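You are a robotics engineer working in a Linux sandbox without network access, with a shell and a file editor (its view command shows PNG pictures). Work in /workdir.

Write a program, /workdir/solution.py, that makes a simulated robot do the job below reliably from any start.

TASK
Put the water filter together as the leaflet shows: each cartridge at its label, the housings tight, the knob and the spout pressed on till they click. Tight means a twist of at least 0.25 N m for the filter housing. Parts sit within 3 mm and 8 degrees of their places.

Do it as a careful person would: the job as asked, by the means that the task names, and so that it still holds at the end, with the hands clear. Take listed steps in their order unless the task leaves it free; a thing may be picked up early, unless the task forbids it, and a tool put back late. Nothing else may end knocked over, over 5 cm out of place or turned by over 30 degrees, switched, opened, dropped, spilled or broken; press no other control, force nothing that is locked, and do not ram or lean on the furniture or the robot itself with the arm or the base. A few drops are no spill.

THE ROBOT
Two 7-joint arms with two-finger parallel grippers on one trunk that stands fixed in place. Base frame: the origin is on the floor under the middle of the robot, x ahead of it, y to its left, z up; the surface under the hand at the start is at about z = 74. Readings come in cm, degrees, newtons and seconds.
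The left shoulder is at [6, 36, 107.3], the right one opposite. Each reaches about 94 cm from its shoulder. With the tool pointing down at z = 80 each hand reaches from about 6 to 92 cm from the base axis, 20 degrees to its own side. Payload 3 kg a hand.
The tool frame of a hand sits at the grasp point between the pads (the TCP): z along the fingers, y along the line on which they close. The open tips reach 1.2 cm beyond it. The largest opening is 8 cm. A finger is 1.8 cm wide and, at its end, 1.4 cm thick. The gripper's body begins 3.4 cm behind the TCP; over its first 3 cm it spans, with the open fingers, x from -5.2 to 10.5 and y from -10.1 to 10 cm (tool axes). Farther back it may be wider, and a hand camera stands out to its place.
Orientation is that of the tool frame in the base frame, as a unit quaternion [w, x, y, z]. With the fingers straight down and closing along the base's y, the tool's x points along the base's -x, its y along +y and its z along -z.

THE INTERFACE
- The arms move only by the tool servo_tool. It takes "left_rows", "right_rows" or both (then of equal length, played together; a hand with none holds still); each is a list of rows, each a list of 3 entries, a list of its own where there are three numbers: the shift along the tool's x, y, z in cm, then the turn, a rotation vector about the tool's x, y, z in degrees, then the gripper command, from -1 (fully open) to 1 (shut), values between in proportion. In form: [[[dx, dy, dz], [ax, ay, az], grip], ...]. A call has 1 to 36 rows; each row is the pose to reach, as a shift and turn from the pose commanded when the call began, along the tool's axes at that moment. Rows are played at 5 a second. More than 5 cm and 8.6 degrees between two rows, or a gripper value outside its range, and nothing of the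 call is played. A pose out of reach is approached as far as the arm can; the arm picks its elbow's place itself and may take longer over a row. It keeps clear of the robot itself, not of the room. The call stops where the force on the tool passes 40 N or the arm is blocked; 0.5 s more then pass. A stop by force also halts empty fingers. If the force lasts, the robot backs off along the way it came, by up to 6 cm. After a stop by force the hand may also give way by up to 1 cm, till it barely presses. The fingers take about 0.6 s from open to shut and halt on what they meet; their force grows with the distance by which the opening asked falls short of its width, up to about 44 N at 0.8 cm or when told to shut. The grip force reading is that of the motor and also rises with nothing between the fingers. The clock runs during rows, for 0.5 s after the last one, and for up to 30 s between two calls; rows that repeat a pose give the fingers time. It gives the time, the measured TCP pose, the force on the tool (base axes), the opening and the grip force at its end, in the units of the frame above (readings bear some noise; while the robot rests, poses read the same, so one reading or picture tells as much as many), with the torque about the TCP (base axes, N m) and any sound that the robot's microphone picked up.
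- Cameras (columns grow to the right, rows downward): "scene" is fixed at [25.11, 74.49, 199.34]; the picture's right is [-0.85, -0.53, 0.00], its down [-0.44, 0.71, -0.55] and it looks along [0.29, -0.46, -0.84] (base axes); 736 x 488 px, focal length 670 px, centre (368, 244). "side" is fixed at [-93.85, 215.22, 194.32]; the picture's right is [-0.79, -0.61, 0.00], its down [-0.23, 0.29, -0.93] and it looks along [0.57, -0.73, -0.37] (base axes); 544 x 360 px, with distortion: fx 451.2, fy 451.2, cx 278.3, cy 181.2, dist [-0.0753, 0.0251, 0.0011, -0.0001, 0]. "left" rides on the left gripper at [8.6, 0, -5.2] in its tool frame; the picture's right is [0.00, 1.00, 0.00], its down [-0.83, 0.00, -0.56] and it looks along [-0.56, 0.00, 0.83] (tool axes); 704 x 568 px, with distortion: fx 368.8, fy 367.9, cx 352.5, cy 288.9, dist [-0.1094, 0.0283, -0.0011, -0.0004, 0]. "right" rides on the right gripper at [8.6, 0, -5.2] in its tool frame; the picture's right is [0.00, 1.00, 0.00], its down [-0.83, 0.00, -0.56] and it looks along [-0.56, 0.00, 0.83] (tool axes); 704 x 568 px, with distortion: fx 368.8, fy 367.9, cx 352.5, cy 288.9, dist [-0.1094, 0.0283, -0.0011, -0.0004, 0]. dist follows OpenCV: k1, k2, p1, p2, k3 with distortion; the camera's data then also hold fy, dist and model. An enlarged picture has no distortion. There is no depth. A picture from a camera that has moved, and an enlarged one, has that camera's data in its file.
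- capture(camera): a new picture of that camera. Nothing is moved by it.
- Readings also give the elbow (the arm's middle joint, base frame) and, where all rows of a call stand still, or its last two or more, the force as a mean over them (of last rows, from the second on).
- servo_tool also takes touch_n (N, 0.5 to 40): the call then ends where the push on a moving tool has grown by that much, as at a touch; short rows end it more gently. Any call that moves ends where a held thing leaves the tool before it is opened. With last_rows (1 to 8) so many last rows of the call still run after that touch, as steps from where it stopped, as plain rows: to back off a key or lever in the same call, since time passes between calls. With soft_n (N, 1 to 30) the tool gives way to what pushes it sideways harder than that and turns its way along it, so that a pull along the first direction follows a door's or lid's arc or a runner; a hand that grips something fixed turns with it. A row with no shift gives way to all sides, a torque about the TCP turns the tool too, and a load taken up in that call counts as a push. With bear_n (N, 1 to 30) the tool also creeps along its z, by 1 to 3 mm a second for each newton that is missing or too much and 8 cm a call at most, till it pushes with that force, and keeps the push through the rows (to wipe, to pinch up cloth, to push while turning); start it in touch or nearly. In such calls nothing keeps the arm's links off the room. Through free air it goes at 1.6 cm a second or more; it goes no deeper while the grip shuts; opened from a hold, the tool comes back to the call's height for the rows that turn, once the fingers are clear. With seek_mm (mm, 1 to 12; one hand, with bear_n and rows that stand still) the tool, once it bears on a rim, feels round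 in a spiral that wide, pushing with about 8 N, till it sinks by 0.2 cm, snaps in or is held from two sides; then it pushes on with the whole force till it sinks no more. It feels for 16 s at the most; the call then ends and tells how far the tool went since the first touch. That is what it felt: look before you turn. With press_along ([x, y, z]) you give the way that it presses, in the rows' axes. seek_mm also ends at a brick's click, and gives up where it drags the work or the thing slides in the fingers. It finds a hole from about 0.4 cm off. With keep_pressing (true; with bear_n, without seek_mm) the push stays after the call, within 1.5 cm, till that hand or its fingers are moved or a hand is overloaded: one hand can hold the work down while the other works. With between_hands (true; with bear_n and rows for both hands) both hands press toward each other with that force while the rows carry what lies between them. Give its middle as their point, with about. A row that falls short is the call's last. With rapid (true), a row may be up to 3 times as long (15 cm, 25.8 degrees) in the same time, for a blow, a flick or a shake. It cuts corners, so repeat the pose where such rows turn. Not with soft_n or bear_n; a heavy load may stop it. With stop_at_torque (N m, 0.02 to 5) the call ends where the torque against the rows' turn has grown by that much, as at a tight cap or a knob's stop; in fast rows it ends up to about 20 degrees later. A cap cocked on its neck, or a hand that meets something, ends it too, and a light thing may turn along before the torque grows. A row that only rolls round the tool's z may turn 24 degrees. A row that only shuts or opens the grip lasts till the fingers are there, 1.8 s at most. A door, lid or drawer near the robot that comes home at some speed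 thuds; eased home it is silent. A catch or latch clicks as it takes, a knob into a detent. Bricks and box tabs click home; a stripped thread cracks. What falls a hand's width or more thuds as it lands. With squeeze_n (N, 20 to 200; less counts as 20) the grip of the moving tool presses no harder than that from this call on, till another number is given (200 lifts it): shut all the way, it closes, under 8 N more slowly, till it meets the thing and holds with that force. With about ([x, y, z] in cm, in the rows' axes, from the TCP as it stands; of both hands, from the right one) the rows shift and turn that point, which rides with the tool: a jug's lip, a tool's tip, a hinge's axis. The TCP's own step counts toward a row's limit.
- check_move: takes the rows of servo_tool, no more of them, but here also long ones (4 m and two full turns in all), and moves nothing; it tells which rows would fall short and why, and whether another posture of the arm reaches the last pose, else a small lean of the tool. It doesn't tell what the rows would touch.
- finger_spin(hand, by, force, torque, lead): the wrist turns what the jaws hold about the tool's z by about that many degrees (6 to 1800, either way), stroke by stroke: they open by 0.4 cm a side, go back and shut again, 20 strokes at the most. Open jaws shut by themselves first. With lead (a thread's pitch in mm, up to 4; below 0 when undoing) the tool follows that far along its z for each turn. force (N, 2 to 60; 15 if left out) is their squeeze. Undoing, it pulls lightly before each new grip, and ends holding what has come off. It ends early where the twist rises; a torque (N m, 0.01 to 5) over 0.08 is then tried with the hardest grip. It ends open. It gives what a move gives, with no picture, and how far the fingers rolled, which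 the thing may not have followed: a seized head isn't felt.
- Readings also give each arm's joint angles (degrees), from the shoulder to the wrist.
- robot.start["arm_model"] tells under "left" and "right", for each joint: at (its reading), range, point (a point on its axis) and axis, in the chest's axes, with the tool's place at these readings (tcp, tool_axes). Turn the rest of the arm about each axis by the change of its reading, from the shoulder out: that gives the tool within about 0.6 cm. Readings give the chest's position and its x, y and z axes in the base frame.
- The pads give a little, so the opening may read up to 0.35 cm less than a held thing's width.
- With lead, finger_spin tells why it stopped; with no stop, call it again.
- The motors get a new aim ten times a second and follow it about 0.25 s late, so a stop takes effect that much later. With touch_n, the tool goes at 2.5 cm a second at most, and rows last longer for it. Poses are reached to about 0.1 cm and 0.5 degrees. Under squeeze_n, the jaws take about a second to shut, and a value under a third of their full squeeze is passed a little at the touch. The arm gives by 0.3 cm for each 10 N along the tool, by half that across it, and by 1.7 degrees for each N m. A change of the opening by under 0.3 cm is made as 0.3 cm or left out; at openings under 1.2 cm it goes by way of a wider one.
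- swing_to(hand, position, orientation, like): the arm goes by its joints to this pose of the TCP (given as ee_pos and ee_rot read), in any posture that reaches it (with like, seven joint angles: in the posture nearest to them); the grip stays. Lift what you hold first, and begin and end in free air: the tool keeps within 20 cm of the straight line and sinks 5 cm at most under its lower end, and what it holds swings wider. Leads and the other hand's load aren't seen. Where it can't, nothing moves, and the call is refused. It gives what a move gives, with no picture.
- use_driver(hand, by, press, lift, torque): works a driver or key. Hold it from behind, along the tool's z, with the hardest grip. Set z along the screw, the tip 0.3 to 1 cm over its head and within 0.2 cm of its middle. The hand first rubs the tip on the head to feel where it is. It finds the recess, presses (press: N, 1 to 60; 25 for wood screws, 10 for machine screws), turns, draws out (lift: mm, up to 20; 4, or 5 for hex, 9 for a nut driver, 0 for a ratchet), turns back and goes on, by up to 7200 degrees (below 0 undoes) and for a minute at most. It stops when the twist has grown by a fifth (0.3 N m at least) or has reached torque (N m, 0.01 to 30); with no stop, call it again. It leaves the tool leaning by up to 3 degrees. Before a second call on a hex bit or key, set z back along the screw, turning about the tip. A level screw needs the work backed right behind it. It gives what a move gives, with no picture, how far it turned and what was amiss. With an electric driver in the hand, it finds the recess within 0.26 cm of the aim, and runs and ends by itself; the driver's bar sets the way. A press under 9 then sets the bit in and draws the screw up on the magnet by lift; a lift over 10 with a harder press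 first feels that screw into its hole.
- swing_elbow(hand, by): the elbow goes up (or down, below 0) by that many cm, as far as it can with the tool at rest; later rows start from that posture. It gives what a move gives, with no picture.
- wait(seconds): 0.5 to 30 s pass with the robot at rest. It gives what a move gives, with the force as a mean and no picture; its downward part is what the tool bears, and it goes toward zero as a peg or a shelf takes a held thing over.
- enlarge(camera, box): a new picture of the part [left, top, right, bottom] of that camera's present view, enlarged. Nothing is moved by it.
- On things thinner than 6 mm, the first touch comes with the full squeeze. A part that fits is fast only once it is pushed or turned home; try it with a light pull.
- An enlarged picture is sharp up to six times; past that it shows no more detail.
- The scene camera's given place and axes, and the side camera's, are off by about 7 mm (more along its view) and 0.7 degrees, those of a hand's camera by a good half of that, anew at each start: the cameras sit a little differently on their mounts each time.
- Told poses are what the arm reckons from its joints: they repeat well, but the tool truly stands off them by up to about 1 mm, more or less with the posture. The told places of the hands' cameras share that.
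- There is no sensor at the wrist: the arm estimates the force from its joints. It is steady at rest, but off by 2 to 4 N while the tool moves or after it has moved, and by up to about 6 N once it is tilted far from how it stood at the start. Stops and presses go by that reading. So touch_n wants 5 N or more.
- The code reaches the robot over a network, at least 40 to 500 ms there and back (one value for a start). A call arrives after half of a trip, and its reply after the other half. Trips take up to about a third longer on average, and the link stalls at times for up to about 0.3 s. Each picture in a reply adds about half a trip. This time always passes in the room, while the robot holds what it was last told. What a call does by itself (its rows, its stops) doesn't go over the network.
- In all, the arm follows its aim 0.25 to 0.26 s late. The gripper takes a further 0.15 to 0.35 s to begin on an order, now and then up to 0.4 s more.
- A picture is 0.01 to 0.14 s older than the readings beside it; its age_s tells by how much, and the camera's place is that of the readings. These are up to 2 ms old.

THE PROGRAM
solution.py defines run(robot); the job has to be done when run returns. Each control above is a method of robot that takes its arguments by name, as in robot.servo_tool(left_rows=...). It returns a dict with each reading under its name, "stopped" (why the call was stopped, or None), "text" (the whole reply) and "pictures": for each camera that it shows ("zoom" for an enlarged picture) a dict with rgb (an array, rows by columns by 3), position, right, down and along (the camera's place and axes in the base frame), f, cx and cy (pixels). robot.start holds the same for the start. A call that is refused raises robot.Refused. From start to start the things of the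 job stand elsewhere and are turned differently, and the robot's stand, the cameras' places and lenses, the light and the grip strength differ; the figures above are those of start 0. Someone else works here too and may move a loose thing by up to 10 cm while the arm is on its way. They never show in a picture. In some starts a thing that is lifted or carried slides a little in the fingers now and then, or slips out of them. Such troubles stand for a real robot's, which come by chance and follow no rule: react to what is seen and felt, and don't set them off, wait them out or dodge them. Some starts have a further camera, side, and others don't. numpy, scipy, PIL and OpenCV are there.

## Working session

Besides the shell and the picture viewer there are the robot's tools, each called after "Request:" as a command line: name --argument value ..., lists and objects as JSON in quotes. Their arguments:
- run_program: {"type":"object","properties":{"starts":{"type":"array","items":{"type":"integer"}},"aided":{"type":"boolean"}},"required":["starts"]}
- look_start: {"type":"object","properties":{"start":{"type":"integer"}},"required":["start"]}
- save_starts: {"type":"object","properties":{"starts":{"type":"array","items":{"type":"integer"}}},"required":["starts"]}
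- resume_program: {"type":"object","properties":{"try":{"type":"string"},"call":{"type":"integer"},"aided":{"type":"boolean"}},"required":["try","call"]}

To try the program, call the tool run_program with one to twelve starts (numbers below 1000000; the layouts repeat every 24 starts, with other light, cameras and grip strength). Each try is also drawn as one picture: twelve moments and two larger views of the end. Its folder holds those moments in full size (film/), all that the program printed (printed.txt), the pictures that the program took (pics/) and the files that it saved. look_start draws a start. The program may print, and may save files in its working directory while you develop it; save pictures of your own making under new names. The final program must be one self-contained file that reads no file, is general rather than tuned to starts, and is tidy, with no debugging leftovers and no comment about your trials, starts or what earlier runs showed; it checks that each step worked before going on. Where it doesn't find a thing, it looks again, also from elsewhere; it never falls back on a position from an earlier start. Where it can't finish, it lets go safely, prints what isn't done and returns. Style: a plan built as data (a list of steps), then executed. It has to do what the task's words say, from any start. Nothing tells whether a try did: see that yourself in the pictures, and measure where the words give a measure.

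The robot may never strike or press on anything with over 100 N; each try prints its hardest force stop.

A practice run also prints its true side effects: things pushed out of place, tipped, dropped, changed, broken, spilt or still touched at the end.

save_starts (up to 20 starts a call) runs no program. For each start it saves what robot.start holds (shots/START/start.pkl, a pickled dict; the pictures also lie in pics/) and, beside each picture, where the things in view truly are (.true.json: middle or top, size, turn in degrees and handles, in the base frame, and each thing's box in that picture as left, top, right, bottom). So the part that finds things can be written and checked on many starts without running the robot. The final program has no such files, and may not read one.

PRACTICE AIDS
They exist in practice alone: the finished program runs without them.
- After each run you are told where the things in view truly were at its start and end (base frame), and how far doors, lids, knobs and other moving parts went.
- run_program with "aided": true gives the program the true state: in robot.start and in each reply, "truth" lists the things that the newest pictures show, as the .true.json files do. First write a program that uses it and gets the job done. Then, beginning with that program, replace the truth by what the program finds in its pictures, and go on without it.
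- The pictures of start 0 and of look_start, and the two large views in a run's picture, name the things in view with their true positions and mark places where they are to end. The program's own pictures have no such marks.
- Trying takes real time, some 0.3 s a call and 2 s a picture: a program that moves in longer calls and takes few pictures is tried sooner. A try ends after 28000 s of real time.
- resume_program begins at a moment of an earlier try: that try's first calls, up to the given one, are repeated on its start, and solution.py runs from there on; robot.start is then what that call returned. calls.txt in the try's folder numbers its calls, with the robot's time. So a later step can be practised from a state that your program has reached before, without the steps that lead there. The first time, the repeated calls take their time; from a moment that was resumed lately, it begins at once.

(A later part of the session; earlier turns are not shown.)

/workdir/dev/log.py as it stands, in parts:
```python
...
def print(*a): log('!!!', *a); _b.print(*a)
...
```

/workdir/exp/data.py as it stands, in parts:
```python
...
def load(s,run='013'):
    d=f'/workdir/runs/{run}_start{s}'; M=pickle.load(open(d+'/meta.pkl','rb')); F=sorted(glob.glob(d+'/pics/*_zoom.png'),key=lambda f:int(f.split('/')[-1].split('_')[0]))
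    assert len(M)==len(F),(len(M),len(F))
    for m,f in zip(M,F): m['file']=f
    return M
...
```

Request:
run_program --starts '[242,246,249,251,252,253,254,255,257,260,262,263]'

```text
start 242: the program ran to its end; ended at 1492 s after 713 calls; force stops 0; side effects: none; picture: runs/040_start242/film.png
truly, at the start (base frame, cm): filter base middle [67.9, -11.0, 77.1], turned -81.0 degrees; housing seal middle [62.4, 28.5, 76.3], turned -90.0 degrees; sediment cartridge middle [80.9, 25.1, 78.7], turned 147.0 degrees; housing seal middle [62.4, 20.0, 76.3], turned -90.0 degrees; carbon cartridge middle [83.5, 18.8, 75.9], turned 90.0 degrees; housing seal middle [62.4, 11.5, 76.3], turned -90.0 degrees; mineral cartridge middle [67.8, 35.7, 78.7], turned -54.0 degrees; spout collar middle [74.4, -55.6, 75.9], turned -26.0 degrees; filter housing middle [73.7, -35.4, 80.8], turned -91.0 degrees; filter housing middle [73.6, -44.2, 80.8], turned -91.0 degrees; filter housing middle [83.0, -49.5, 77.5], turned 0.0 degrees; flow knob middle [55.1, -33.4, 75.1], turned 24.0 degrees; swivel spout middle [62.2, -51.6, 83.2], turned -91.0 degrees; cartridge board middle [67.4, 20.0, 75.2], turned -90.0 degrees; housing board middle [68.1, -44.2, 76.3], turned -91.0 degrees
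truly, at the end (base frame, cm): filter base middle [67.7, -11.0, 77.1], turned -84.0 degrees; housing seal middle [66.4, 0.9, 77.7], turned -121.0 degrees; sediment cartridge middle [66.3, 0.9, 82.2], turned 154.0 degrees; housing seal middle [67.3, -7.5, 77.7], turned -81.0 degrees; carbon cartridge middle [67.4, -7.5, 82.2], turned 176.0 degrees; housing seal middle [68.3, -15.9, 77.7], turned -88.0 degrees; mineral cartridge middle [68.3, -15.9, 82.2], turned -144.0 degrees; spout collar middle [66.3, -23.7, 78.2], turned -117.0 degrees; filter housing middle [66.3, 0.9, 83.5], turned 111.0 degrees; filter housing middle [67.3, -7.5, 83.5], turned 88.0 degrees; filter housing middle [68.3, -16.0, 83.5], turned -85.0 degrees; flow knob middle [72.7, -23.0, 78.6], turned 15.0 degrees; swivel spout middle [62.9, -24.2, 85.6], turned -82.0 degrees

start 246: the program ran to its end; ended at 1487 s after 777 calls; force stops 0; side effects: none; picture: runs/040_start246/film.png
truly, at the start (base frame, cm): filter base middle [68.0, 0.0, 77.1], turned -94.0 degrees; housing seal middle [62.7, 41.3, 76.3], turned -97.0 degrees; sediment cartridge middle [70.1, 34.1, 79.9], turned -176.0 degrees; housing seal middle [61.6, 32.8, 76.3], turned -97.0 degrees; carbon cartridge middle [73.9, 22.2, 79.9], turned -130.0 degrees; housing seal middle [60.6, 24.4, 76.3], turned -97.0 degrees; mineral cartridge middle [77.3, 48.6, 75.9], turned 173.0 degrees; spout collar middle [56.3, -17.8, 74.7], turned -23.0 degrees; filter housing middle [73.4, -25.0, 80.8], turned -88.0 degrees; filter housing middle [73.7, -33.8, 80.8], turned -88.0 degrees; filter housing middle [68.9, -49.2, 76.9], turned 178.0 degrees; flow knob middle [54.5, -24.3, 75.1], turned -83.0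 degrees; swivel spout middle [62.6, -41.6, 83.2], turned -88.0 degrees; housing board middle [68.2, -33.9, 76.3], turned -88.0 degrees; cartridge board middle [66.6, 32.2, 75.2], turned -97.0 degrees
truly, at the end (base frame, cm): filter base middle [67.8, 0.0, 77.1], turned -95.0 degrees; housing seal middle [68.1, 3.6, 77.7], turned -84.0 degrees; sediment cartridge middle [68.8, 12.0, 82.2], turned -167.0 degrees; housing seal middle [68.7, 11.9, 77.7], turned -130.0 degrees; carbon cartridge middle [68.0, 3.5, 82.2], turned -151.0 degrees; housing seal middle [67.4, -4.9, 77.7], turned -113.0 degrees; mineral cartridge middle [67.4, -4.9, 82.2], turned 21.0 degrees; spout collar middle [63.9, -12.1, 78.2], turned -12.0 degrees; filter housing middle [68.8, 12.0, 83.5], turned 101.0 degrees; filter housing middle [68.1, 3.5, 83.5], turned 80.0 degrees; filter housing middle [67.3, -4.9, 83.5], turned 96.0 degrees; flow knob middle [70.3, -12.7, 78.6], turned -111.0 degrees; swivel spout middle [60.4, -11.9, 85.6], turned -94.0 degrees
housing tight on neck 1: the right hand has no free way to [ 69.  12. 101.]

start 249: the program ran to its end; ended at 2134 s after 1261 calls; force stops 1, the hardest at 40 N; side effects: none; picture: runs/040_start249/film.png
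truly, at the start (base frame, cm): filter base middle [72.2, -6.0, 77.1], turned -89.0 degrees; housing seal middle [66.9, 33.9, 76.3], turned -94.0 degrees; sediment cartridge middle [78.9, 23.6, 79.9], turned 133.0 degrees; housing seal middle [66.4, 25.5, 76.3], turned -94.0 degrees; carbon cartridge middle [86.4, 22.3, 78.7], turned -64.0 degrees; housing seal middle [65.8, 17.0, 76.3], turned -94.0 degrees; mineral cartridge middle [79.2, 31.8, 79.9], turned 144.0 degrees; spout collar middle [61.8, -25.9, 75.4], turned -82.0 degrees; filter housing middle [75.9, -27.8, 78.1], turned 19.0 degrees; filter housing middle [87.3, -37.0, 76.9], turned -110.0 degrees; filter housing middle [82.5, -47.3, 78.0], turned 3.0 degrees; flow knob middle [68.8, -29.3, 76.3], turned 75.0 degrees; swivel spout middle [66.6, -45.5, 83.2], turned -90.0 degrees; housing board middle [72.4, -38.0, 76.3], turned -90.0 degrees; cartridge board middle [71.3, 25.1, 75.2], turned -94.0 degrees
truly, at the end (base frame, cm): filter base middle [70.2, -5.8, 77.1], turned -114.0 degrees; housing seal middle [75.0, 5.1, 77.7], turned -76.0 degrees; sediment cartridge middle [75.1, 5.1, 82.2], turned 66.0 degrees; housing seal middle [71.7, -2.6, 77.7], turned -162.0 degrees; carbon cartridge middle [71.6, -2.6, 82.2], turned -42.0 degrees; housing seal middle [68.2, -10.3, 77.7], turned -93.0 degrees; mineral cartridge middle [68.1, -10.4, 82.2], turned 78.0 degrees; spout collar middle [62.6, -16.1, 78.2], turned -127.0 degrees; filter housing middle [75.1, 5.1, 83.5], turned -106.0 degrees; filter housing middle [68.2, -10.4, 83.5], turned 67.0 degrees; filter housing middle [71.7, -2.6, 83.5], turned -118.0 degrees; flow knob middle [68.4, -18.7, 78.6], turned 44.0 degrees; swivel spout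 middle [65.3, -55.1, 83.2], turned -68.0 degrees
housing tight on neck 1: the housing is not where it was
spout clicked into the socket: no part for it can be taken
spout clicked into the socket: no part for it can be taken
spout clicked into the socket: no part for it can be taken
spout clicked into the socket: no part for it can be taken
spout clicked into the socket: no part for it can be taken
spout clicked into the socket: no part for it can be taken
spout clicked into the socket: no part for it can be taken
spout clicked into the socket: no part for it can be taken
spout clicked into the socket: no part for it can be taken
spout clicked into the socket: no part for it can be taken
spout clicked into the socket: no part for it can be taken
spout clicked into the socket: no part for it can be taken
Not done: spout clicked into the socket

start 251: the program ran to its end; ended at 1653 s after 853 calls; force stops 0; side effects: none; picture: runs/040_start251/film.png
truly, at the start (base frame, cm): filter base middle [69.2, -0.8, 77.1], turned -85.0 degrees; housing seal middle [61.5, 40.3, 76.3], turned -89.0 degrees; sediment cartridge middle [83.7, 29.3, 75.9], turned 87.0 degrees; housing seal middle [61.7, 31.8, 76.3], turned -89.0 degrees; carbon cartridge middle [75.0, 22.5, 79.9], turned 47.0 degrees; housing seal middle [61.9, 23.3, 76.3], turned -89.0 degrees; mineral cartridge middle [69.1, 43.3, 79.9], turned -5.0 degrees; spout collar middle [53.6, -17.4, 74.7], turned 150.0 degrees; filter housing middle [73.3, -26.0, 78.1], turned -82.0 degrees; filter housing middle [90.6, -32.6, 76.9], turned -153.0 degrees; filter housing middle [72.1, -49.5, 77.5], turned -91.0 degrees; flow knob middle [57.6, -34.0, 76.3], turned 20.0 degrees; swivel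 spout middle [61.6, -40.5, 83.2], turned -90.0 degrees; housing board middle [67.4, -33.0, 76.3], turned -90.0 degrees; cartridge board middle [66.7, 31.9, 75.2], turned -89.0 degrees; water filter leaflet middle [89.5, -3.4, 87.3], turned -89.0 degrees
truly, at the end (base frame, cm): filter base middle [68.7, -0.8, 77.1], turned -88.0 degrees; housing seal middle [68.3, 11.2, 77.7], turned -107.0 degrees; sediment cartridge middle [68.3, 11.1, 82.2], turned 171.0 degrees; housing seal middle [68.5, 2.6, 77.7], turned -99.0 degrees; carbon cartridge middle [68.5, 2.7, 82.2], turned 48.0 degrees; housing seal middle [69.0, -5.8, 77.7], turned -90.0 degrees; mineral cartridge middle [68.9, -5.8, 82.2], turned -1.0 degrees; spout collar middle [66.2, -13.4, 78.2], turned 167.0 degrees; filter housing middle [68.3, 11.2, 83.5], turned 95.0 degrees; filter housing middle [68.9, -5.8, 83.5], turned 41.0 degrees; filter housing middle [68.6, 2.7, 83.5], turned -112.0 degrees; flow knob middle [72.7, -13.2, 78.6], turned 134.0 degrees; swivel spout middle [62.8, -13.5, 85.6], turned -89.0 degrees

start 252: the program ran to its end; ended at 1761 s after 890 calls; force stops 0; side effects: none; picture: runs/040_start252/film.png
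truly, at the start (base frame, cm): filter base middle [72.2, -6.0, 77.1], turned -92.0 degrees; housing seal middle [65.6, 36.0, 76.3], turned -86.0 degrees; sediment cartridge middle [78.2, 30.3, 79.9], turned 12.0 degrees; housing seal middle [66.2, 27.6, 76.3], turned -86.0 degrees; carbon cartridge middle [80.6, 18.1, 79.9], turned -142.0 degrees; housing seal middle [66.8, 19.1, 76.3], turned -86.0 degrees; mineral cartridge middle [87.2, 36.6, 75.9], turned 94.0 degrees; spout collar middle [59.9, -11.9, 74.7], turned 160.0 degrees; filter housing middle [76.0, -27.3, 78.0], turned 58.0 degrees; filter housing middle [78.6, -38.4, 80.8], turned -92.0 degrees; filter housing middle [81.1, -62.6, 76.9], turned 107.0 degrees; flow knob middle [59.2, -35.0, 75.1], turned -96.0 degrees; swivel spout middle [67.1, -45.5, 83.2], turned -92.0 degrees; cartridge board middle [71.2, 27.9, 75.2], turned -86.0 degrees; housing board middle [73.1, -38.2, 76.3], turned -92.0 degrees
truly, at the end (base frame, cm): filter base middle [71.8, -6.0, 77.1], turned -95.0 degrees; housing seal middle [72.7, 5.9, 77.7], turned -120.0 degrees; sediment cartridge middle [72.7, 6.0, 82.2], turned 23.0 degrees; housing seal middle [72.2, -2.5, 77.7], turned -133.0 degrees; carbon cartridge middle [72.0, -2.6, 82.2], turned -136.0 degrees; housing seal middle [71.4, -11.0, 77.7], turned -68.0 degrees; mineral cartridge middle [71.4, -11.0, 82.2], turned 121.0 degrees; spout collar middle [68.0, -18.2, 78.2], turned 162.0 degrees; filter housing middle [72.1, -2.5, 83.5], turned 136.0 degrees; filter housing middle [72.8, 6.0, 83.5], turned 75.0 degrees; filter housing middle [71.4, -11.0, 83.5], turned -110.0 degrees; flow knob middle [74.4, -18.7, 78.6], turned -162.0 degrees; swivel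 spout middle [64.5, -17.9, 85.6], turned -95.0 degrees
seal round neck 2: the seal is not where it was
cartridge at label 3: the left hand was stopped on its way: stopped in row 4 (left hand): the held thing left the tool; the commanded pose is now the measured one

start 253: the program ran to its end; ended at 1744 s after 1042 calls; force stops 0; side effects: filter housing is still touched; picture: runs/040_start253/film.png
truly, at the start (base frame, cm): filter base middle [63.7, -5.1, 77.1], turned -91.0 degrees; housing seal middle [62.4, 33.5, 76.3], turned -90.0 degrees; sediment cartridge middle [75.1, 22.9, 79.9], turned -9.0 degrees; housing seal middle [62.4, 25.0, 76.3], turned -90.0 degrees; carbon cartridge middle [74.2, 13.2, 79.9], turned -91.0 degrees; housing seal middle [62.4, 16.5, 76.3], turned -90.0 degrees; mineral cartridge middle [81.0, 26.2, 78.7], turned -4.0 degrees; spout collar middle [52.8, -21.9, 74.7], turned 3.0 degrees; filter housing middle [82.9, -31.5, 76.9], turned -129.0 degrees; filter housing middle [82.0, -41.2, 77.6], turned 32.0 degrees; filter housing middle [72.1, -54.2, 76.9], turned 135.0 degrees; flow knob middle [65.5, -28.9, 76.3], turned -107.0 degrees; swivel spout middle [63.6, -44.2, 83.2], turned -88.0 degrees; cartridge board middle [67.4, 25.0, 75.2], turned -90.0 degrees; housing board middle [69.2, -36.4, 76.3], turned -88.0 degrees; water filter leaflet middle [91.0, -4.1, 87.3], turned -88.0 degrees
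truly, at the end (base frame, cm): filter base middle [63.5, -5.1, 77.1], turned -92.0 degrees; housing seal middle [63.8, 6.8, 77.7], turned -137.0 degrees; sediment cartridge middle [63.9, 6.9, 82.2], turned -41.0 degrees; housing seal middle [63.7, -1.7, 77.7], turned -92.0 degrees; carbon cartridge middle [63.7, -1.6, 82.2], turned -94.0 degrees; housing seal middle [63.4, -10.0, 77.7], turned -94.0 degrees; mineral cartridge middle [63.4, -10.1, 82.2], turned 1.0 degrees; spout collar middle [52.8, -21.9, 74.7], turned 3.0 degrees; filter housing middle [63.7, -1.6, 83.5], turned -9.0 degrees; filter housing middle [18.7, -7.3, 74.7], turned 6.0 degrees; filter housing middle [63.9, 6.9, 83.5], turned -79.0 degrees; flow knob middle [65.5, -28.9, 76.3], turned -107.0 degrees; swivel spout middle [63.6, -44.2, 83.2], turned -88.0 degrees
housing tight on neck 1: the housing is not where it was
housing tight on neck 3: the housing is not where it was
housing tight on neck 3: no part for it can be taken
housing tight on neck 3: no part for it can be taken
housing tight on neck 3: no part for it can be taken
housing tight on neck 3: no part for it can be taken
housing tight on neck 3: no part for it can be taken
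housing tight on neck 3: no part for it can be taken
housing tight on neck 3: no part for it can be taken
housing tight on neck 3: no part for it can be taken
housing tight on neck 3: no part for it can be taken
housing tight on neck 3: no part for it can be taken
Not done: housing tight on neck 3; knob clicked on its stem; collar over the socket; spout clicked into the socket

start 254: the program ran to its end; ended at 1938 s after 1014 calls; force stops 0; side effects: none; picture: runs/040_start254/film.png
truly, at the start (base frame, cm): filter base middle [72.3, -11.4, 77.1], turned -103.0 degrees; housing seal middle [66.1, 29.8, 76.3], turned -94.0 degrees; sediment cartridge middle [79.8, 19.5, 79.9], turned 125.0 degrees; housing seal middle [65.5, 21.3, 76.3], turned -94.0 degrees; carbon cartridge middle [72.4, 16.3, 79.9], turned -94.0 degrees; housing seal middle [64.9, 12.9, 76.3], turned -94.0 degrees; mineral cartridge middle [77.6, 34.7, 78.7], turned 88.0 degrees; spout collar middle [61.2, -55.1, 74.7], turned 65.0 degrees; filter housing middle [79.3, -34.4, 80.8], turned -91.0 degrees; filter housing middle [78.4, -47.4, 78.1], turned 86.0 degrees; filter housing middle [82.7, -64.7, 76.9], turned -75.0 degrees; flow knob middle [60.7, -33.5, 75.4], turned 89.0 degrees; swivel spout middle [67.7, -50.6, 83.2], turned -91.0 degrees; cartridge board middle [70.5, 21.0, 75.2], turned -94.0 degrees; housing board middle [73.7, -43.1, 76.3], turned -91.0 degrees
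truly, at the end (base frame, cm): filter base middle [71.9, -11.2, 77.1], turned -105.0 degrees; housing seal middle [72.9, -7.9, 77.7], turned -18.0 degrees; sediment cartridge middle [75.0, 0.3, 82.2], turned 110.0 degrees; housing seal middle [75.1, 0.3, 77.7], turned -143.0 degrees; carbon cartridge middle [72.8, -7.9, 82.2], turned -108.0 degrees; housing seal middle [70.6, -16.0, 77.7], turned -117.0 degrees; mineral cartridge middle [70.6, -16.1, 82.2], turned 6.0 degrees; spout collar middle [66.0, -22.6, 78.2], turned 96.0 degrees; filter housing middle [75.1, 0.3, 83.5], turned 64.0 degrees; filter housing middle [72.8, -7.9, 83.5], turned 141.0 degrees; filter housing middle [70.6, -16.1, 83.5], turned 25.0 degrees; flow knob middle [72.1, -24.3, 78.6], turned 173.0 degrees; swivel spout middle [62.5, -21.7, 85.6], turned -104.0 degrees
seal round neck 1: the seal is not where it was
seal round neck 1: the right hand was stopped on its way: stopped in row 15 (right hand): the held thing left the tool; the commanded pose is now the measured one
seal round neck 1: the left hand was stopped on its way: stopped in row 8 (left hand): the held thing left the tool; the commanded pose is now the measured one
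housing tight on neck 2: the housing is not where it was

start 255: the program ran to its end; ended at 1536 s after 739 calls; force stops 0; side effects: none; picture: runs/040_start255/film.png
truly, at the start (base frame, cm): filter base middle [63.8, -7.0, 77.1], turned -97.0 degrees; housing seal middle [64.1, 34.2, 76.3], turned -92.0 degrees; sediment cartridge middle [74.2, 17.9, 79.9], turned 1.0 degrees; housing seal middle [63.7, 25.7, 76.3], turned -92.0 degrees; carbon cartridge middle [76.3, 10.1, 78.7], turned -92.0 degrees; housing seal middle [63.4, 17.2, 76.3], turned -92.0 degrees; mineral cartridge middle [75.5, 43.5, 75.9], turned -2.0 degrees; spout collar middle [58.7, -51.2, 75.4], turned -2.0 degrees; filter housing middle [74.1, -29.9, 80.8], turned -92.0 degrees; filter housing middle [75.6, -41.0, 78.1], turned -74.0 degrees; filter housing middle [71.5, -53.6, 77.6], turned -98.0 degrees; flow knob middle [52.9, -27.5, 75.1], turned -132.0 degrees; swivel spout middle [62.2, -45.9, 83.2], turned -92.0 degrees; cartridge board middle [68.7, 25.5, 75.2], turned -92.0 degrees; housing board middle [68.3, -38.6, 76.3], turned -92.0 degrees; water filter leaflet middle [92.0, -7.6, 87.3], turned -90.0 degrees
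truly, at the end (base frame, cm): filter base middle [63.4, -6.9, 77.1], turned -99.0 degrees; housing seal middle [65.3, 5.0, 77.7], turned -139.0 degrees; sediment cartridge middle [65.3, 4.9, 82.2], turned -8.0 degrees; housing seal middle [63.9, -3.5, 77.7], turned -97.0 degrees; carbon cartridge middle [63.9, -3.4, 82.2], turned -94.0 degrees; housing seal middle [62.6, -11.8, 77.7], turned -110.0 degrees; mineral cartridge middle [62.6, -11.8, 82.2], turned 123.0 degrees; spout collar middle [58.6, -18.7, 78.2], turned -129.0 degrees; filter housing middle [65.3, 4.9, 83.5], turned 68.0 degrees; filter housing middle [63.9, -3.4, 83.5], turned 86.0 degrees; filter housing middle [62.6, -11.8, 83.5], turned -116.0 degrees; flow knob middle [64.9, -19.8, 78.6], turned -178.0 degrees; swivel spout middle [55.2, -18.2, 85.6], turned -99.0 degrees

start 257: the program ran to its end; ended at 1259 s after 724 calls; force stops 0; side effects: none; picture: runs/040_start257/film.png
truly, at the start (base frame, cm): filter base middle [66.9, 0.0, 77.1], turned -93.0 degrees; housing seal middle [62.4, 38.5, 76.3], turned -90.0 degrees; sediment cartridge middle [79.7, 36.1, 78.7], turned 120.0 degrees; housing seal middle [62.4, 30.0, 76.3], turned -90.0 degrees; carbon cartridge middle [75.1, 21.9, 79.9], turned 167.0 degrees; housing seal middle [62.4, 21.5, 76.3], turned -90.0 degrees; mineral cartridge middle [65.7, 46.5, 78.7], turned 175.0 degrees; spout collar middle [63.3, -45.6, 75.4], turned 152.0 degrees; filter housing middle [74.2, -24.3, 78.0], turned 158.0 degrees; filter housing middle [76.2, -35.7, 78.0], turned -162.0 degrees; filter housing middle [72.1, -44.8, 77.9], turned 1.0 degrees; flow knob middle [55.3, -26.1, 75.4], turned 96.0 degrees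; swivel spout middle [62.8, -39.9, 83.2], turned -87.0 degrees; cartridge board middle [67.4, 30.0, 75.2], turned -90.0 degrees; housing board middle [68.2, -32.1, 76.3], turned -87.0 degrees; water filter leaflet middle [91.4, 1.1, 87.3], turned -89.0 degrees
truly, at the end (base frame, cm): filter base middle [66.9, 0.0, 77.1], turned -93.0 degrees; housing seal middle [67.0, 3.4, 77.7], turned -122.0 degrees; sediment cartridge middle [79.7, 36.1, 78.7], turned 120.0 degrees; housing seal middle [56.8, 29.8, 75.2], turned -90.0 degrees; carbon cartridge middle [75.1, 21.9, 79.9], turned 167.0 degrees; housing seal middle [66.7, -5.0, 77.7], turned -96.0 degrees; mineral cartridge middle [65.7, 46.5, 78.7], turned 175.0 degrees; spout collar middle [63.3, -45.6, 75.4], turned 152.0 degrees; filter housing middle [74.2, -24.3, 78.0], turned 158.0 degrees; filter housing middle [76.2, -35.7, 78.0], turned -162.0 degrees; filter housing middle [72.1, -44.8, 77.9], turned 1.0 degrees; flow knob middle [55.3, -26.1, 75.4], turned 96.0 degrees; swivel spout middle [62.8, -39.9, 83.2], turned -87.0 degrees
seal round neck 2: the seal is not where it was
seal round neck 1: no part for it can be taken
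seal round neck 1: no part for it can be taken
seal round neck 1: no part for it can be taken
seal round neck 1: no part for it can be taken
seal round neck 1: no part for it can be taken
seal round neck 1: no part for it can be taken
seal round neck 1: no part for it can be taken
seal round neck 1: no part for it can be taken
seal round neck 1: no part for it can be taken
seal round neck 1: no part for it can be taken
seal round neck 1: no part for it can be taken
Not done: seal round neck 1; cartridge at label 1; cartridge at label 2; cartridge at label 3; housing tight on neck 1; housing tight on neck 2; housing tight on neck 3; knob clicked on its stem; collar over the socket; spout clicked into the socket

start 260: the program ran to its end; ended at 2046 s after 1063 calls; force stops 0; side effects: none; picture: runs/040_start260/film.png
truly, at the start (base frame, cm): filter base middle [70.0, 3.1, 77.1], turned -84.0 degrees; housing seal middle [64.4, 44.9, 76.3], turned -83.0 degrees; sediment cartridge middle [79.9, 39.2, 79.9], turned -106.0 degrees; housing seal middle [65.5, 36.5, 76.3], turned -83.0 degrees; carbon cartridge middle [79.4, 26.9, 79.9], turned -104.0 degrees; housing seal middle [66.6, 28.1, 76.3], turned -83.0 degrees; mineral cartridge middle [77.5, 48.3, 79.9], turned -48.0 degrees; spout collar middle [86.3, -27.3, 74.7], turned 147.0 degrees; filter housing middle [74.3, -21.9, 78.1], turned -10.0 degrees; filter housing middle [74.8, -32.7, 78.1], turned -51.0 degrees; filter housing middle [81.0, -44.3, 76.8], turned -61.0 degrees; flow knob middle [58.0, -22.0, 75.4], turned -102.0 degrees; swivel spout middle [64.5, -36.4, 83.2], turned -93.0 degrees; cartridge board middle [70.5, 37.2, 75.2], turned -83.0 degrees; housing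 board middle [70.7, -29.2, 76.3], turned -93.0 degrees
truly, at the end (base frame, cm): filter base middle [69.7, 3.2, 77.1], turned -87.0 degrees; housing seal middle [69.0, 15.2, 77.7], turned -106.0 degrees; sediment cartridge middle [69.0, 15.2, 82.2], turned -73.0 degrees; housing seal middle [69.5, 6.7, 77.7], turned -86.0 degrees; carbon cartridge middle [69.5, 6.8, 82.2], turned -100.0 degrees; housing seal middle [70.0, -1.7, 77.7], turned -45.0 degrees; mineral cartridge middle [70.0, -1.7, 82.2], turned -56.0 degrees; spout collar middle [67.7, -9.4, 78.2], turned 172.0 degrees; filter housing middle [69.0, 15.2, 83.5], turned 175.0 degrees; filter housing middle [69.5, 6.7, 83.5], turned 24.0 degrees; filter housing middle [70.0, -1.8, 83.5], turned 103.0 degrees; flow knob middle [74.1, -9.0, 78.6], turned -98.0 degrees; swivel spout middle [64.2, -9.6, 85.6], turned -87.0 degrees
seal round neck 1: the seal is not where it was
seal round neck 1: the seal is not where it was
cartridge at label 3: the left hand was stopped on its way: stopped in row 5 (left hand): the held thing left the tool; the commanded pose is now the measured one
collar over the socket: the collar is not where it was
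collar over the socket: the right hand was stopped on its way: stopped in row 14 (right hand): the held thing left the tool; the commanded pose is now the measured one

start 262: the program ran to its end; ended at 1436 s after 755 calls; force stops 0; side effects: none; picture: runs/040_start262/film.png
truly, at the start (base frame, cm): filter base middle [68.9, 4.1, 77.1], turned -88.0 degrees; housing seal middle [61.8, 44.1, 76.3], turned -91.0 degrees; sediment cartridge middle [69.7, 41.4, 79.9], turned 16.0 degrees; housing seal middle [61.7, 35.6, 76.3], turned -91.0 degrees; carbon cartridge middle [84.0, 26.3, 75.9], turned -92.0 degrees; housing seal middle [61.6, 27.1, 76.3], turned -91.0 degrees; mineral cartridge middle [82.3, 43.9, 78.7], turned -25.0 degrees; spout collar middle [61.6, -39.4, 75.9], turned 99.0 degrees; filter housing middle [69.8, -19.0, 78.0], turned 172.0 degrees; filter housing middle [71.4, -28.8, 80.8], turned -97.0 degrees; filter housing middle [86.2, -48.0, 76.9], turned 129.0 degrees; flow knob middle [59.3, -15.8, 76.3], turned -114.0 degrees; swivel spout middle [59.3, -35.0, 83.2], turned -96.0 degrees; cartridge board middle [66.7, 35.6, 75.2], turned -91.0 degrees; housing board middle [66.0, -28.2, 76.3], turned -97.0 degrees; water filter leaflet middle [89.1, 3.4, 87.3], turned -90.0 degrees
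truly, at the end (base frame, cm): filter base middle [68.6, 4.1, 77.1], turned -91.0 degrees; housing seal middle [68.7, 16.1, 77.7], turned -50.0 degrees; sediment cartridge middle [68.8, 16.1, 82.2], turned 14.0 degrees; housing seal middle [68.7, 7.6, 77.7], turned -110.0 degrees; carbon cartridge middle [68.6, 7.6, 82.2], turned -3.0 degrees; housing seal middle [68.5, -0.8, 77.7], turned -60.0 degrees; mineral cartridge middle [68.6, -0.9, 82.2], turned -25.0 degrees; spout collar middle [65.5, -8.3, 78.2], turned 112.0 degrees; filter housing middle [68.9, 16.1, 83.5], turned 82.0 degrees; filter housing middle [68.7, 7.6, 83.5], turned 47.0 degrees; filter housing middle [68.5, -0.9, 83.5], turned 132.0 degrees; flow knob middle [71.9, -8.5, 78.6], turned -138.0 degrees; swivel spout middle [62.0, -8.3, 85.6], turned -90.0 degrees; cartridge board middle [66.7, 35.6, 75.2], turned -91.0 degrees

start 263: the program ran to its end; ended at 1478 s after 812 calls; force stops 0; side effects: none; picture: runs/040_start263/film.png
truly, at the start (base frame, cm): filter base middle [67.8, 4.4, 77.1], turned -89.0 degrees; housing seal middle [61.9, 44.6, 76.3], turned -93.0 degrees; sediment cartridge middle [80.3, 40.2, 78.7], turned 112.0 degrees; housing seal middle [61.5, 36.1, 76.3], turned -93.0 degrees; carbon cartridge middle [73.2, 32.5, 79.9], turned -81.0 degrees; housing seal middle [61.0, 27.6, 76.3], turned -93.0 degrees; mineral cartridge middle [71.7, 46.7, 79.9], turned 64.0 degrees; spout collar middle [81.4, -30.5, 74.7], turned -168.0 degrees; filter housing middle [72.9, -19.2, 80.8], turned -90.0 degrees; filter housing middle [72.9, -28.0, 80.8], turned -90.0 degrees; filter housing middle [65.5, -45.4, 77.4], turned -145.0 degrees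; flow knob middle [55.2, -15.4, 75.1], turned 17.0 degrees; swivel spout middle [61.6, -35.5, 83.2], turned -90.0 degrees; housing board middle [67.4, -28.0, 76.3], turned -90.0 degrees; water filter leaflet middle [90.6, 1.1, 87.3], turned -86.0 degrees; cartridge board middle [66.4, 35.8, 75.2], turned -93.0 degrees
truly, at the end (base frame, cm): filter base middle [67.8, 4.4, 77.1], turned -91.0 degrees; housing seal middle [68.0, 16.3, 77.7], turned -57.0 degrees; sediment cartridge middle [68.0, 16.3, 82.2], turned 111.0 degrees; housing seal middle [67.9, 7.9, 77.7], turned -62.0 degrees; carbon cartridge middle [67.8, 7.8, 82.2], turned -82.0 degrees; housing seal middle [67.7, -0.6, 77.7], turned -67.0 degrees; mineral cartridge middle [67.7, -0.6, 82.2], turned 63.0 degrees; spout collar middle [64.8, -8.0, 78.2], turned -155.0 degrees; filter housing middle [67.8, 7.9, 83.5], turned 86.0 degrees; filter housing middle [67.7, -0.6, 83.5], turned 63.0 degrees; filter housing middle [68.0, 16.4, 83.5], turned -122.0 degrees; flow knob middle [71.1, -8.2, 78.6], turned 0.0 degrees; swivel spout middle [61.2, -8.1, 85.6], turned -90.0 degrees; cartridge board middle [66.4, 35.8, 75.2], turned -93.0 degrees
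seal round neck 2: the seal does not sit at its place
seal round neck 1: the seal does not sit at its place
```

```bash
cd /workdir; ls runs/040_start253/pics | head -5; ls runs/040_start253/pics | wc -l; cat runs/040_start253/pics/$(ls runs/040_start253/pics | grep json | tail -1) | head -c 600; echo; ls runs/040_start249 runs/040_start249/film runs/040_start253/film; grep -v "servo_tool$\|enlarge$\|check_move$\|swing_to$\|wait$" runs/040_start249/calls.txt | head -20
```

```text
000_left.json
000_left.png
000_right.json
000_right.png
000_scene.json
486
{"position": [62.02, 24.79, 113.49], "right": [-0.0049, 1.0, -0.0022], "down": [0.9503, 0.0054, 0.3113], "along": [0.3113, -0.0006, -0.9503], "f": 329.1, "cx": 351.7, "cy": 288.2, "age_s": 0.045}
runs/040_start249:
calls.txt
film
film.png
pics
printed.txt
solution.py

runs/040_start249/film:
00_0s.png
01_51s.png
02_131s.png
03_187s.png
04_292s.png
05_455s.png
06_700s.png
07_946s.png
08_1222s.png
09_1432s.png
10_1768s.png
11_2134s.png

runs/040_start253/film:
00_0s.png
01_48s.png
02_84s.png
03_165s.png
04_263s.png
05_366s.png
06_564s.png
07_772s.png
08_954s.png
09_1228s.png
10_1455s.png
11_1744s.png
489 765.3 s finger_spin
490 791.3 s finger_spin
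599 1037.2 s finger_spin
600 1090.9 s finger_spin
732 1359.3 s finger_spin
733 1386.0 s finger_spin
```

View /workdir/runs/040_start249/film.png

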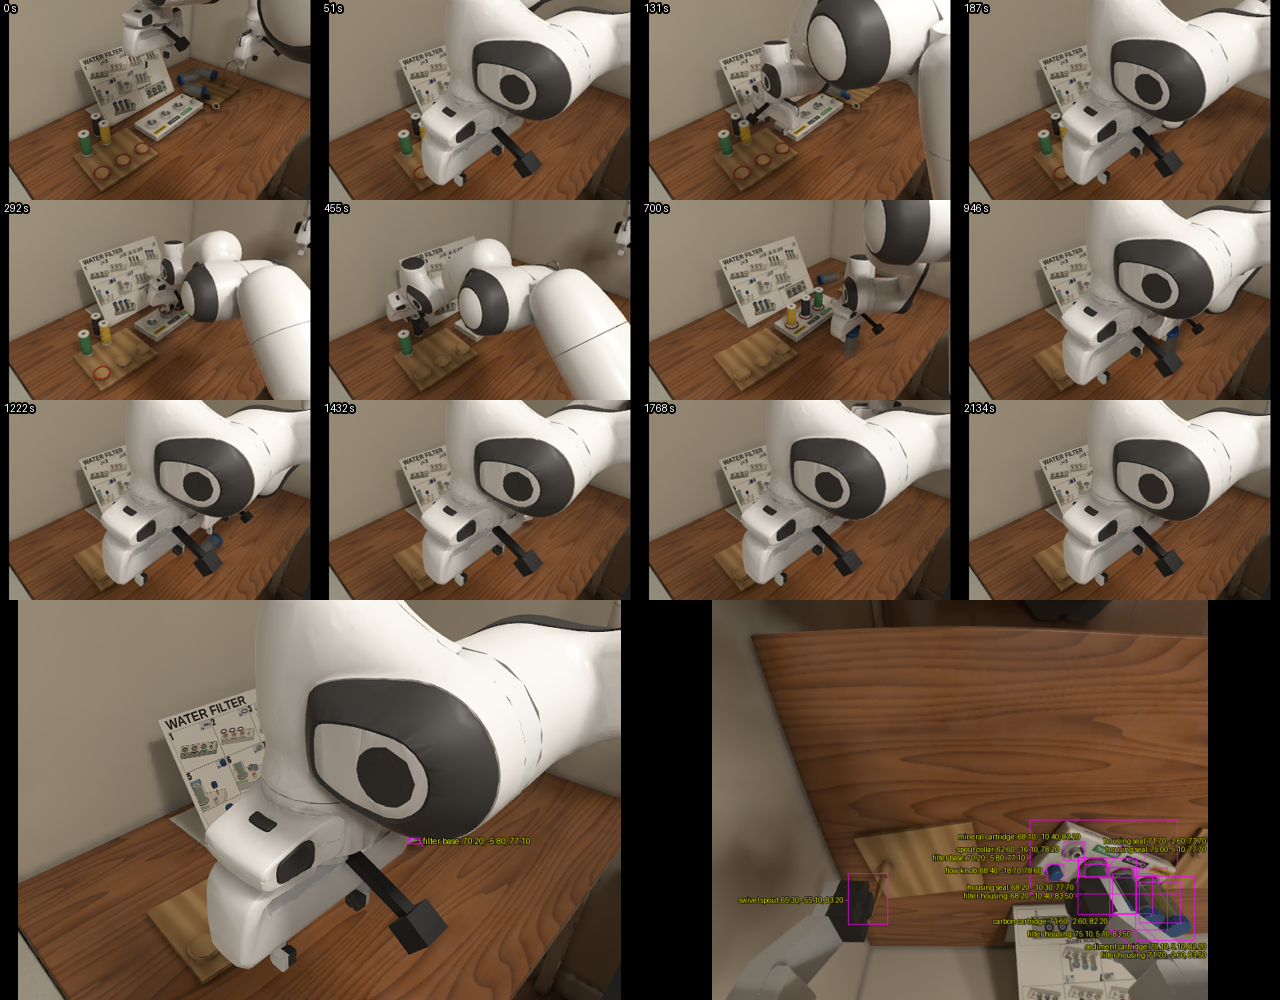

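View /workdir/runs/040_start253/film.png

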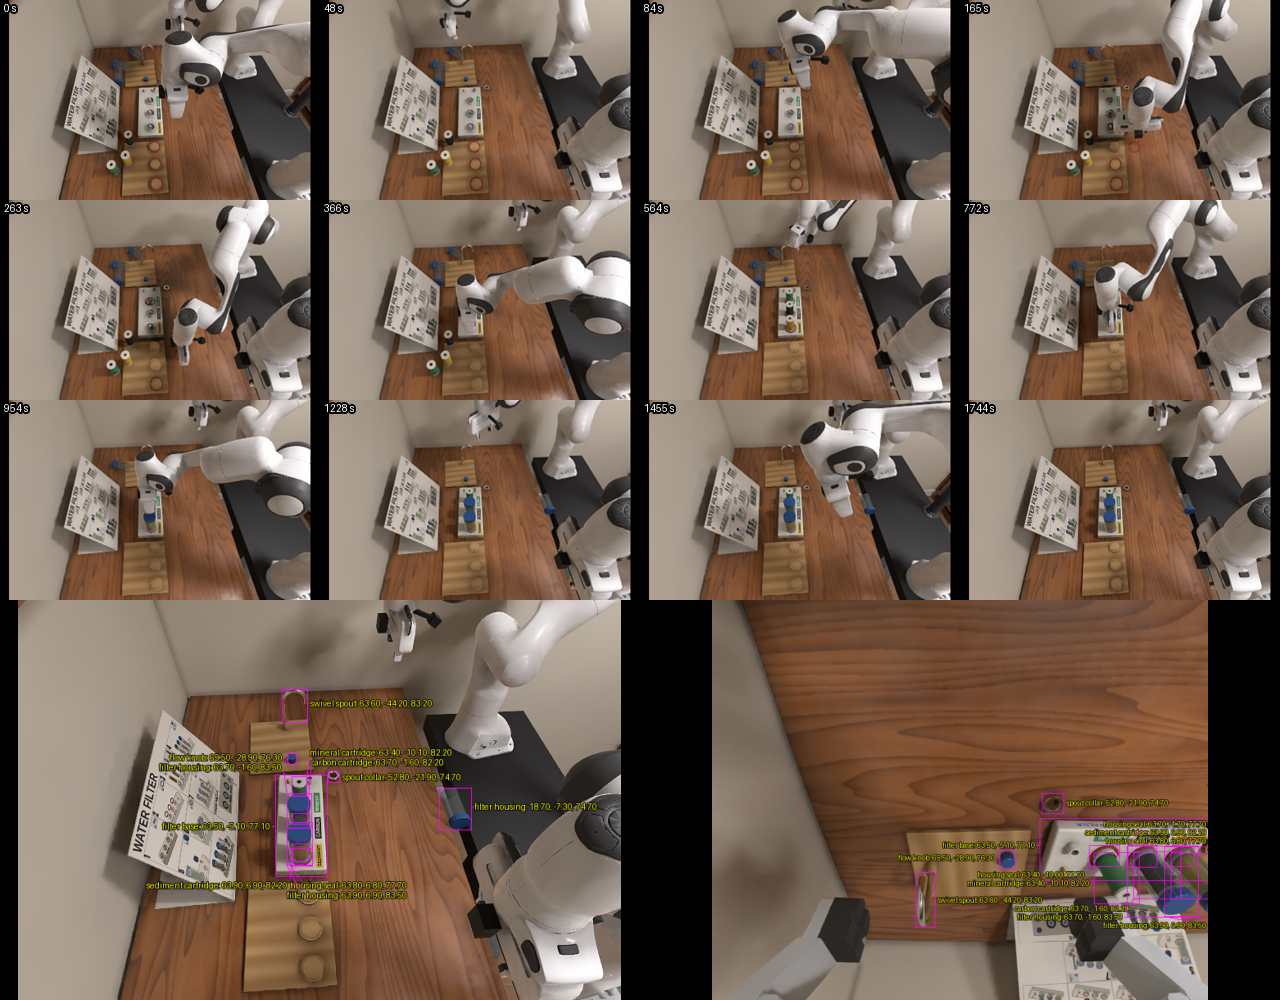

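View /workdir/runs/040_start257/film.png

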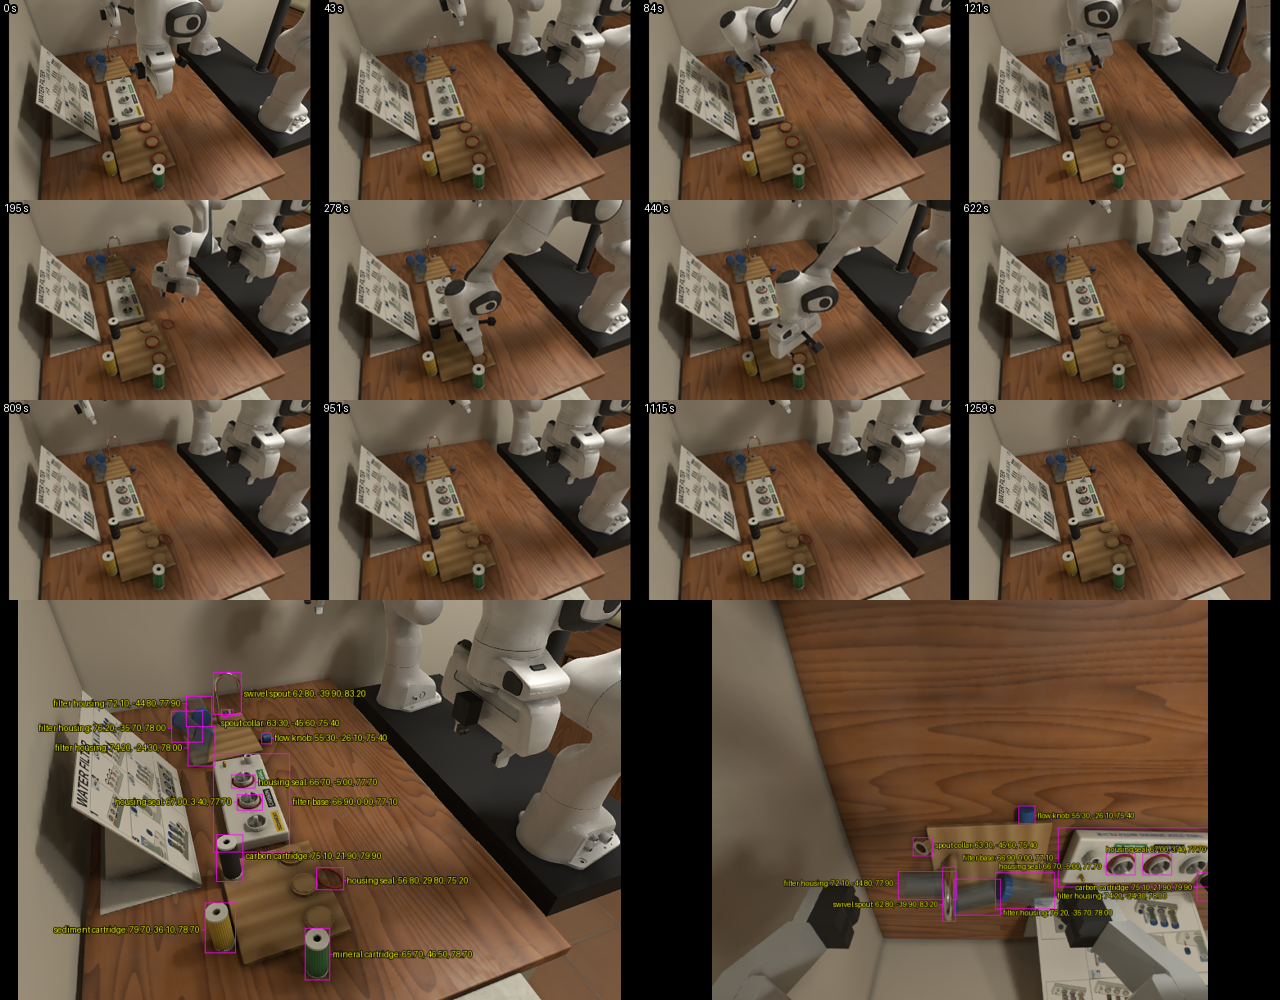

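```bash
cd /workdir; cat > v/pl.py <<'EOF'
import sys,glob,json,cv2,numpy as np
def pics(run):
    d='/workdir/runs/'+run
    F=sorted(glob.glob(d+'/pics/*_zoom.png'),key=lambda f:int(f.split('/')[-1].split('_')[0]))
    C=[l.split() for l in open(d+'/calls.txt')]; E=[c for c in C if c[3]=='enlarge']
    return [(int(c[0]),float(c[1]),f,json.load(open(f[:-3]+'json'))) for c,f in zip(E,F[-len(E):])],len(F),len(E)
if __name__=='__main__':
    P,a,b=pics(sys.argv[1]); t0,t1=float(sys.argv[2]),float(sys.argv[3]); ims=[]; W=int(sys.argv[5]) if len(sys.argv)>5 else 320
    for c,t,f,j in P:
        if t0<=t<=t1:
            im=cv2.imread(f); im=np.clip(im*(220/np.percentile(im,98)),0,255).astype('u1'); im=cv2.resize(im,(W,W*4//5),interpolation=cv2.INTER_AREA)
            cv2.putText(im,'%d %ds %s'%(c,t,np.round(j['position']).astype(int)),(3,14),0,.45,(0,255,255),1); ims.append(im)
    n=1600//W
    while len(ims)%n: ims.append(ims[0]*0)
    cv2.imwrite(sys.argv[4],np.vstack([np.hstack(ims[k:k+n]) for k in range(0,len(ims),n)])); print(a,b,len(ims))
EOF
python v/pl.py 040_start253 1000 1200 v/a.png; python v/pl.py 040_start249 1085 1420 v/b.png; python v/pl.py 040_start257 480 700 v/c.png
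```

```text
239 239 20
282 282 30
186 186 35
```

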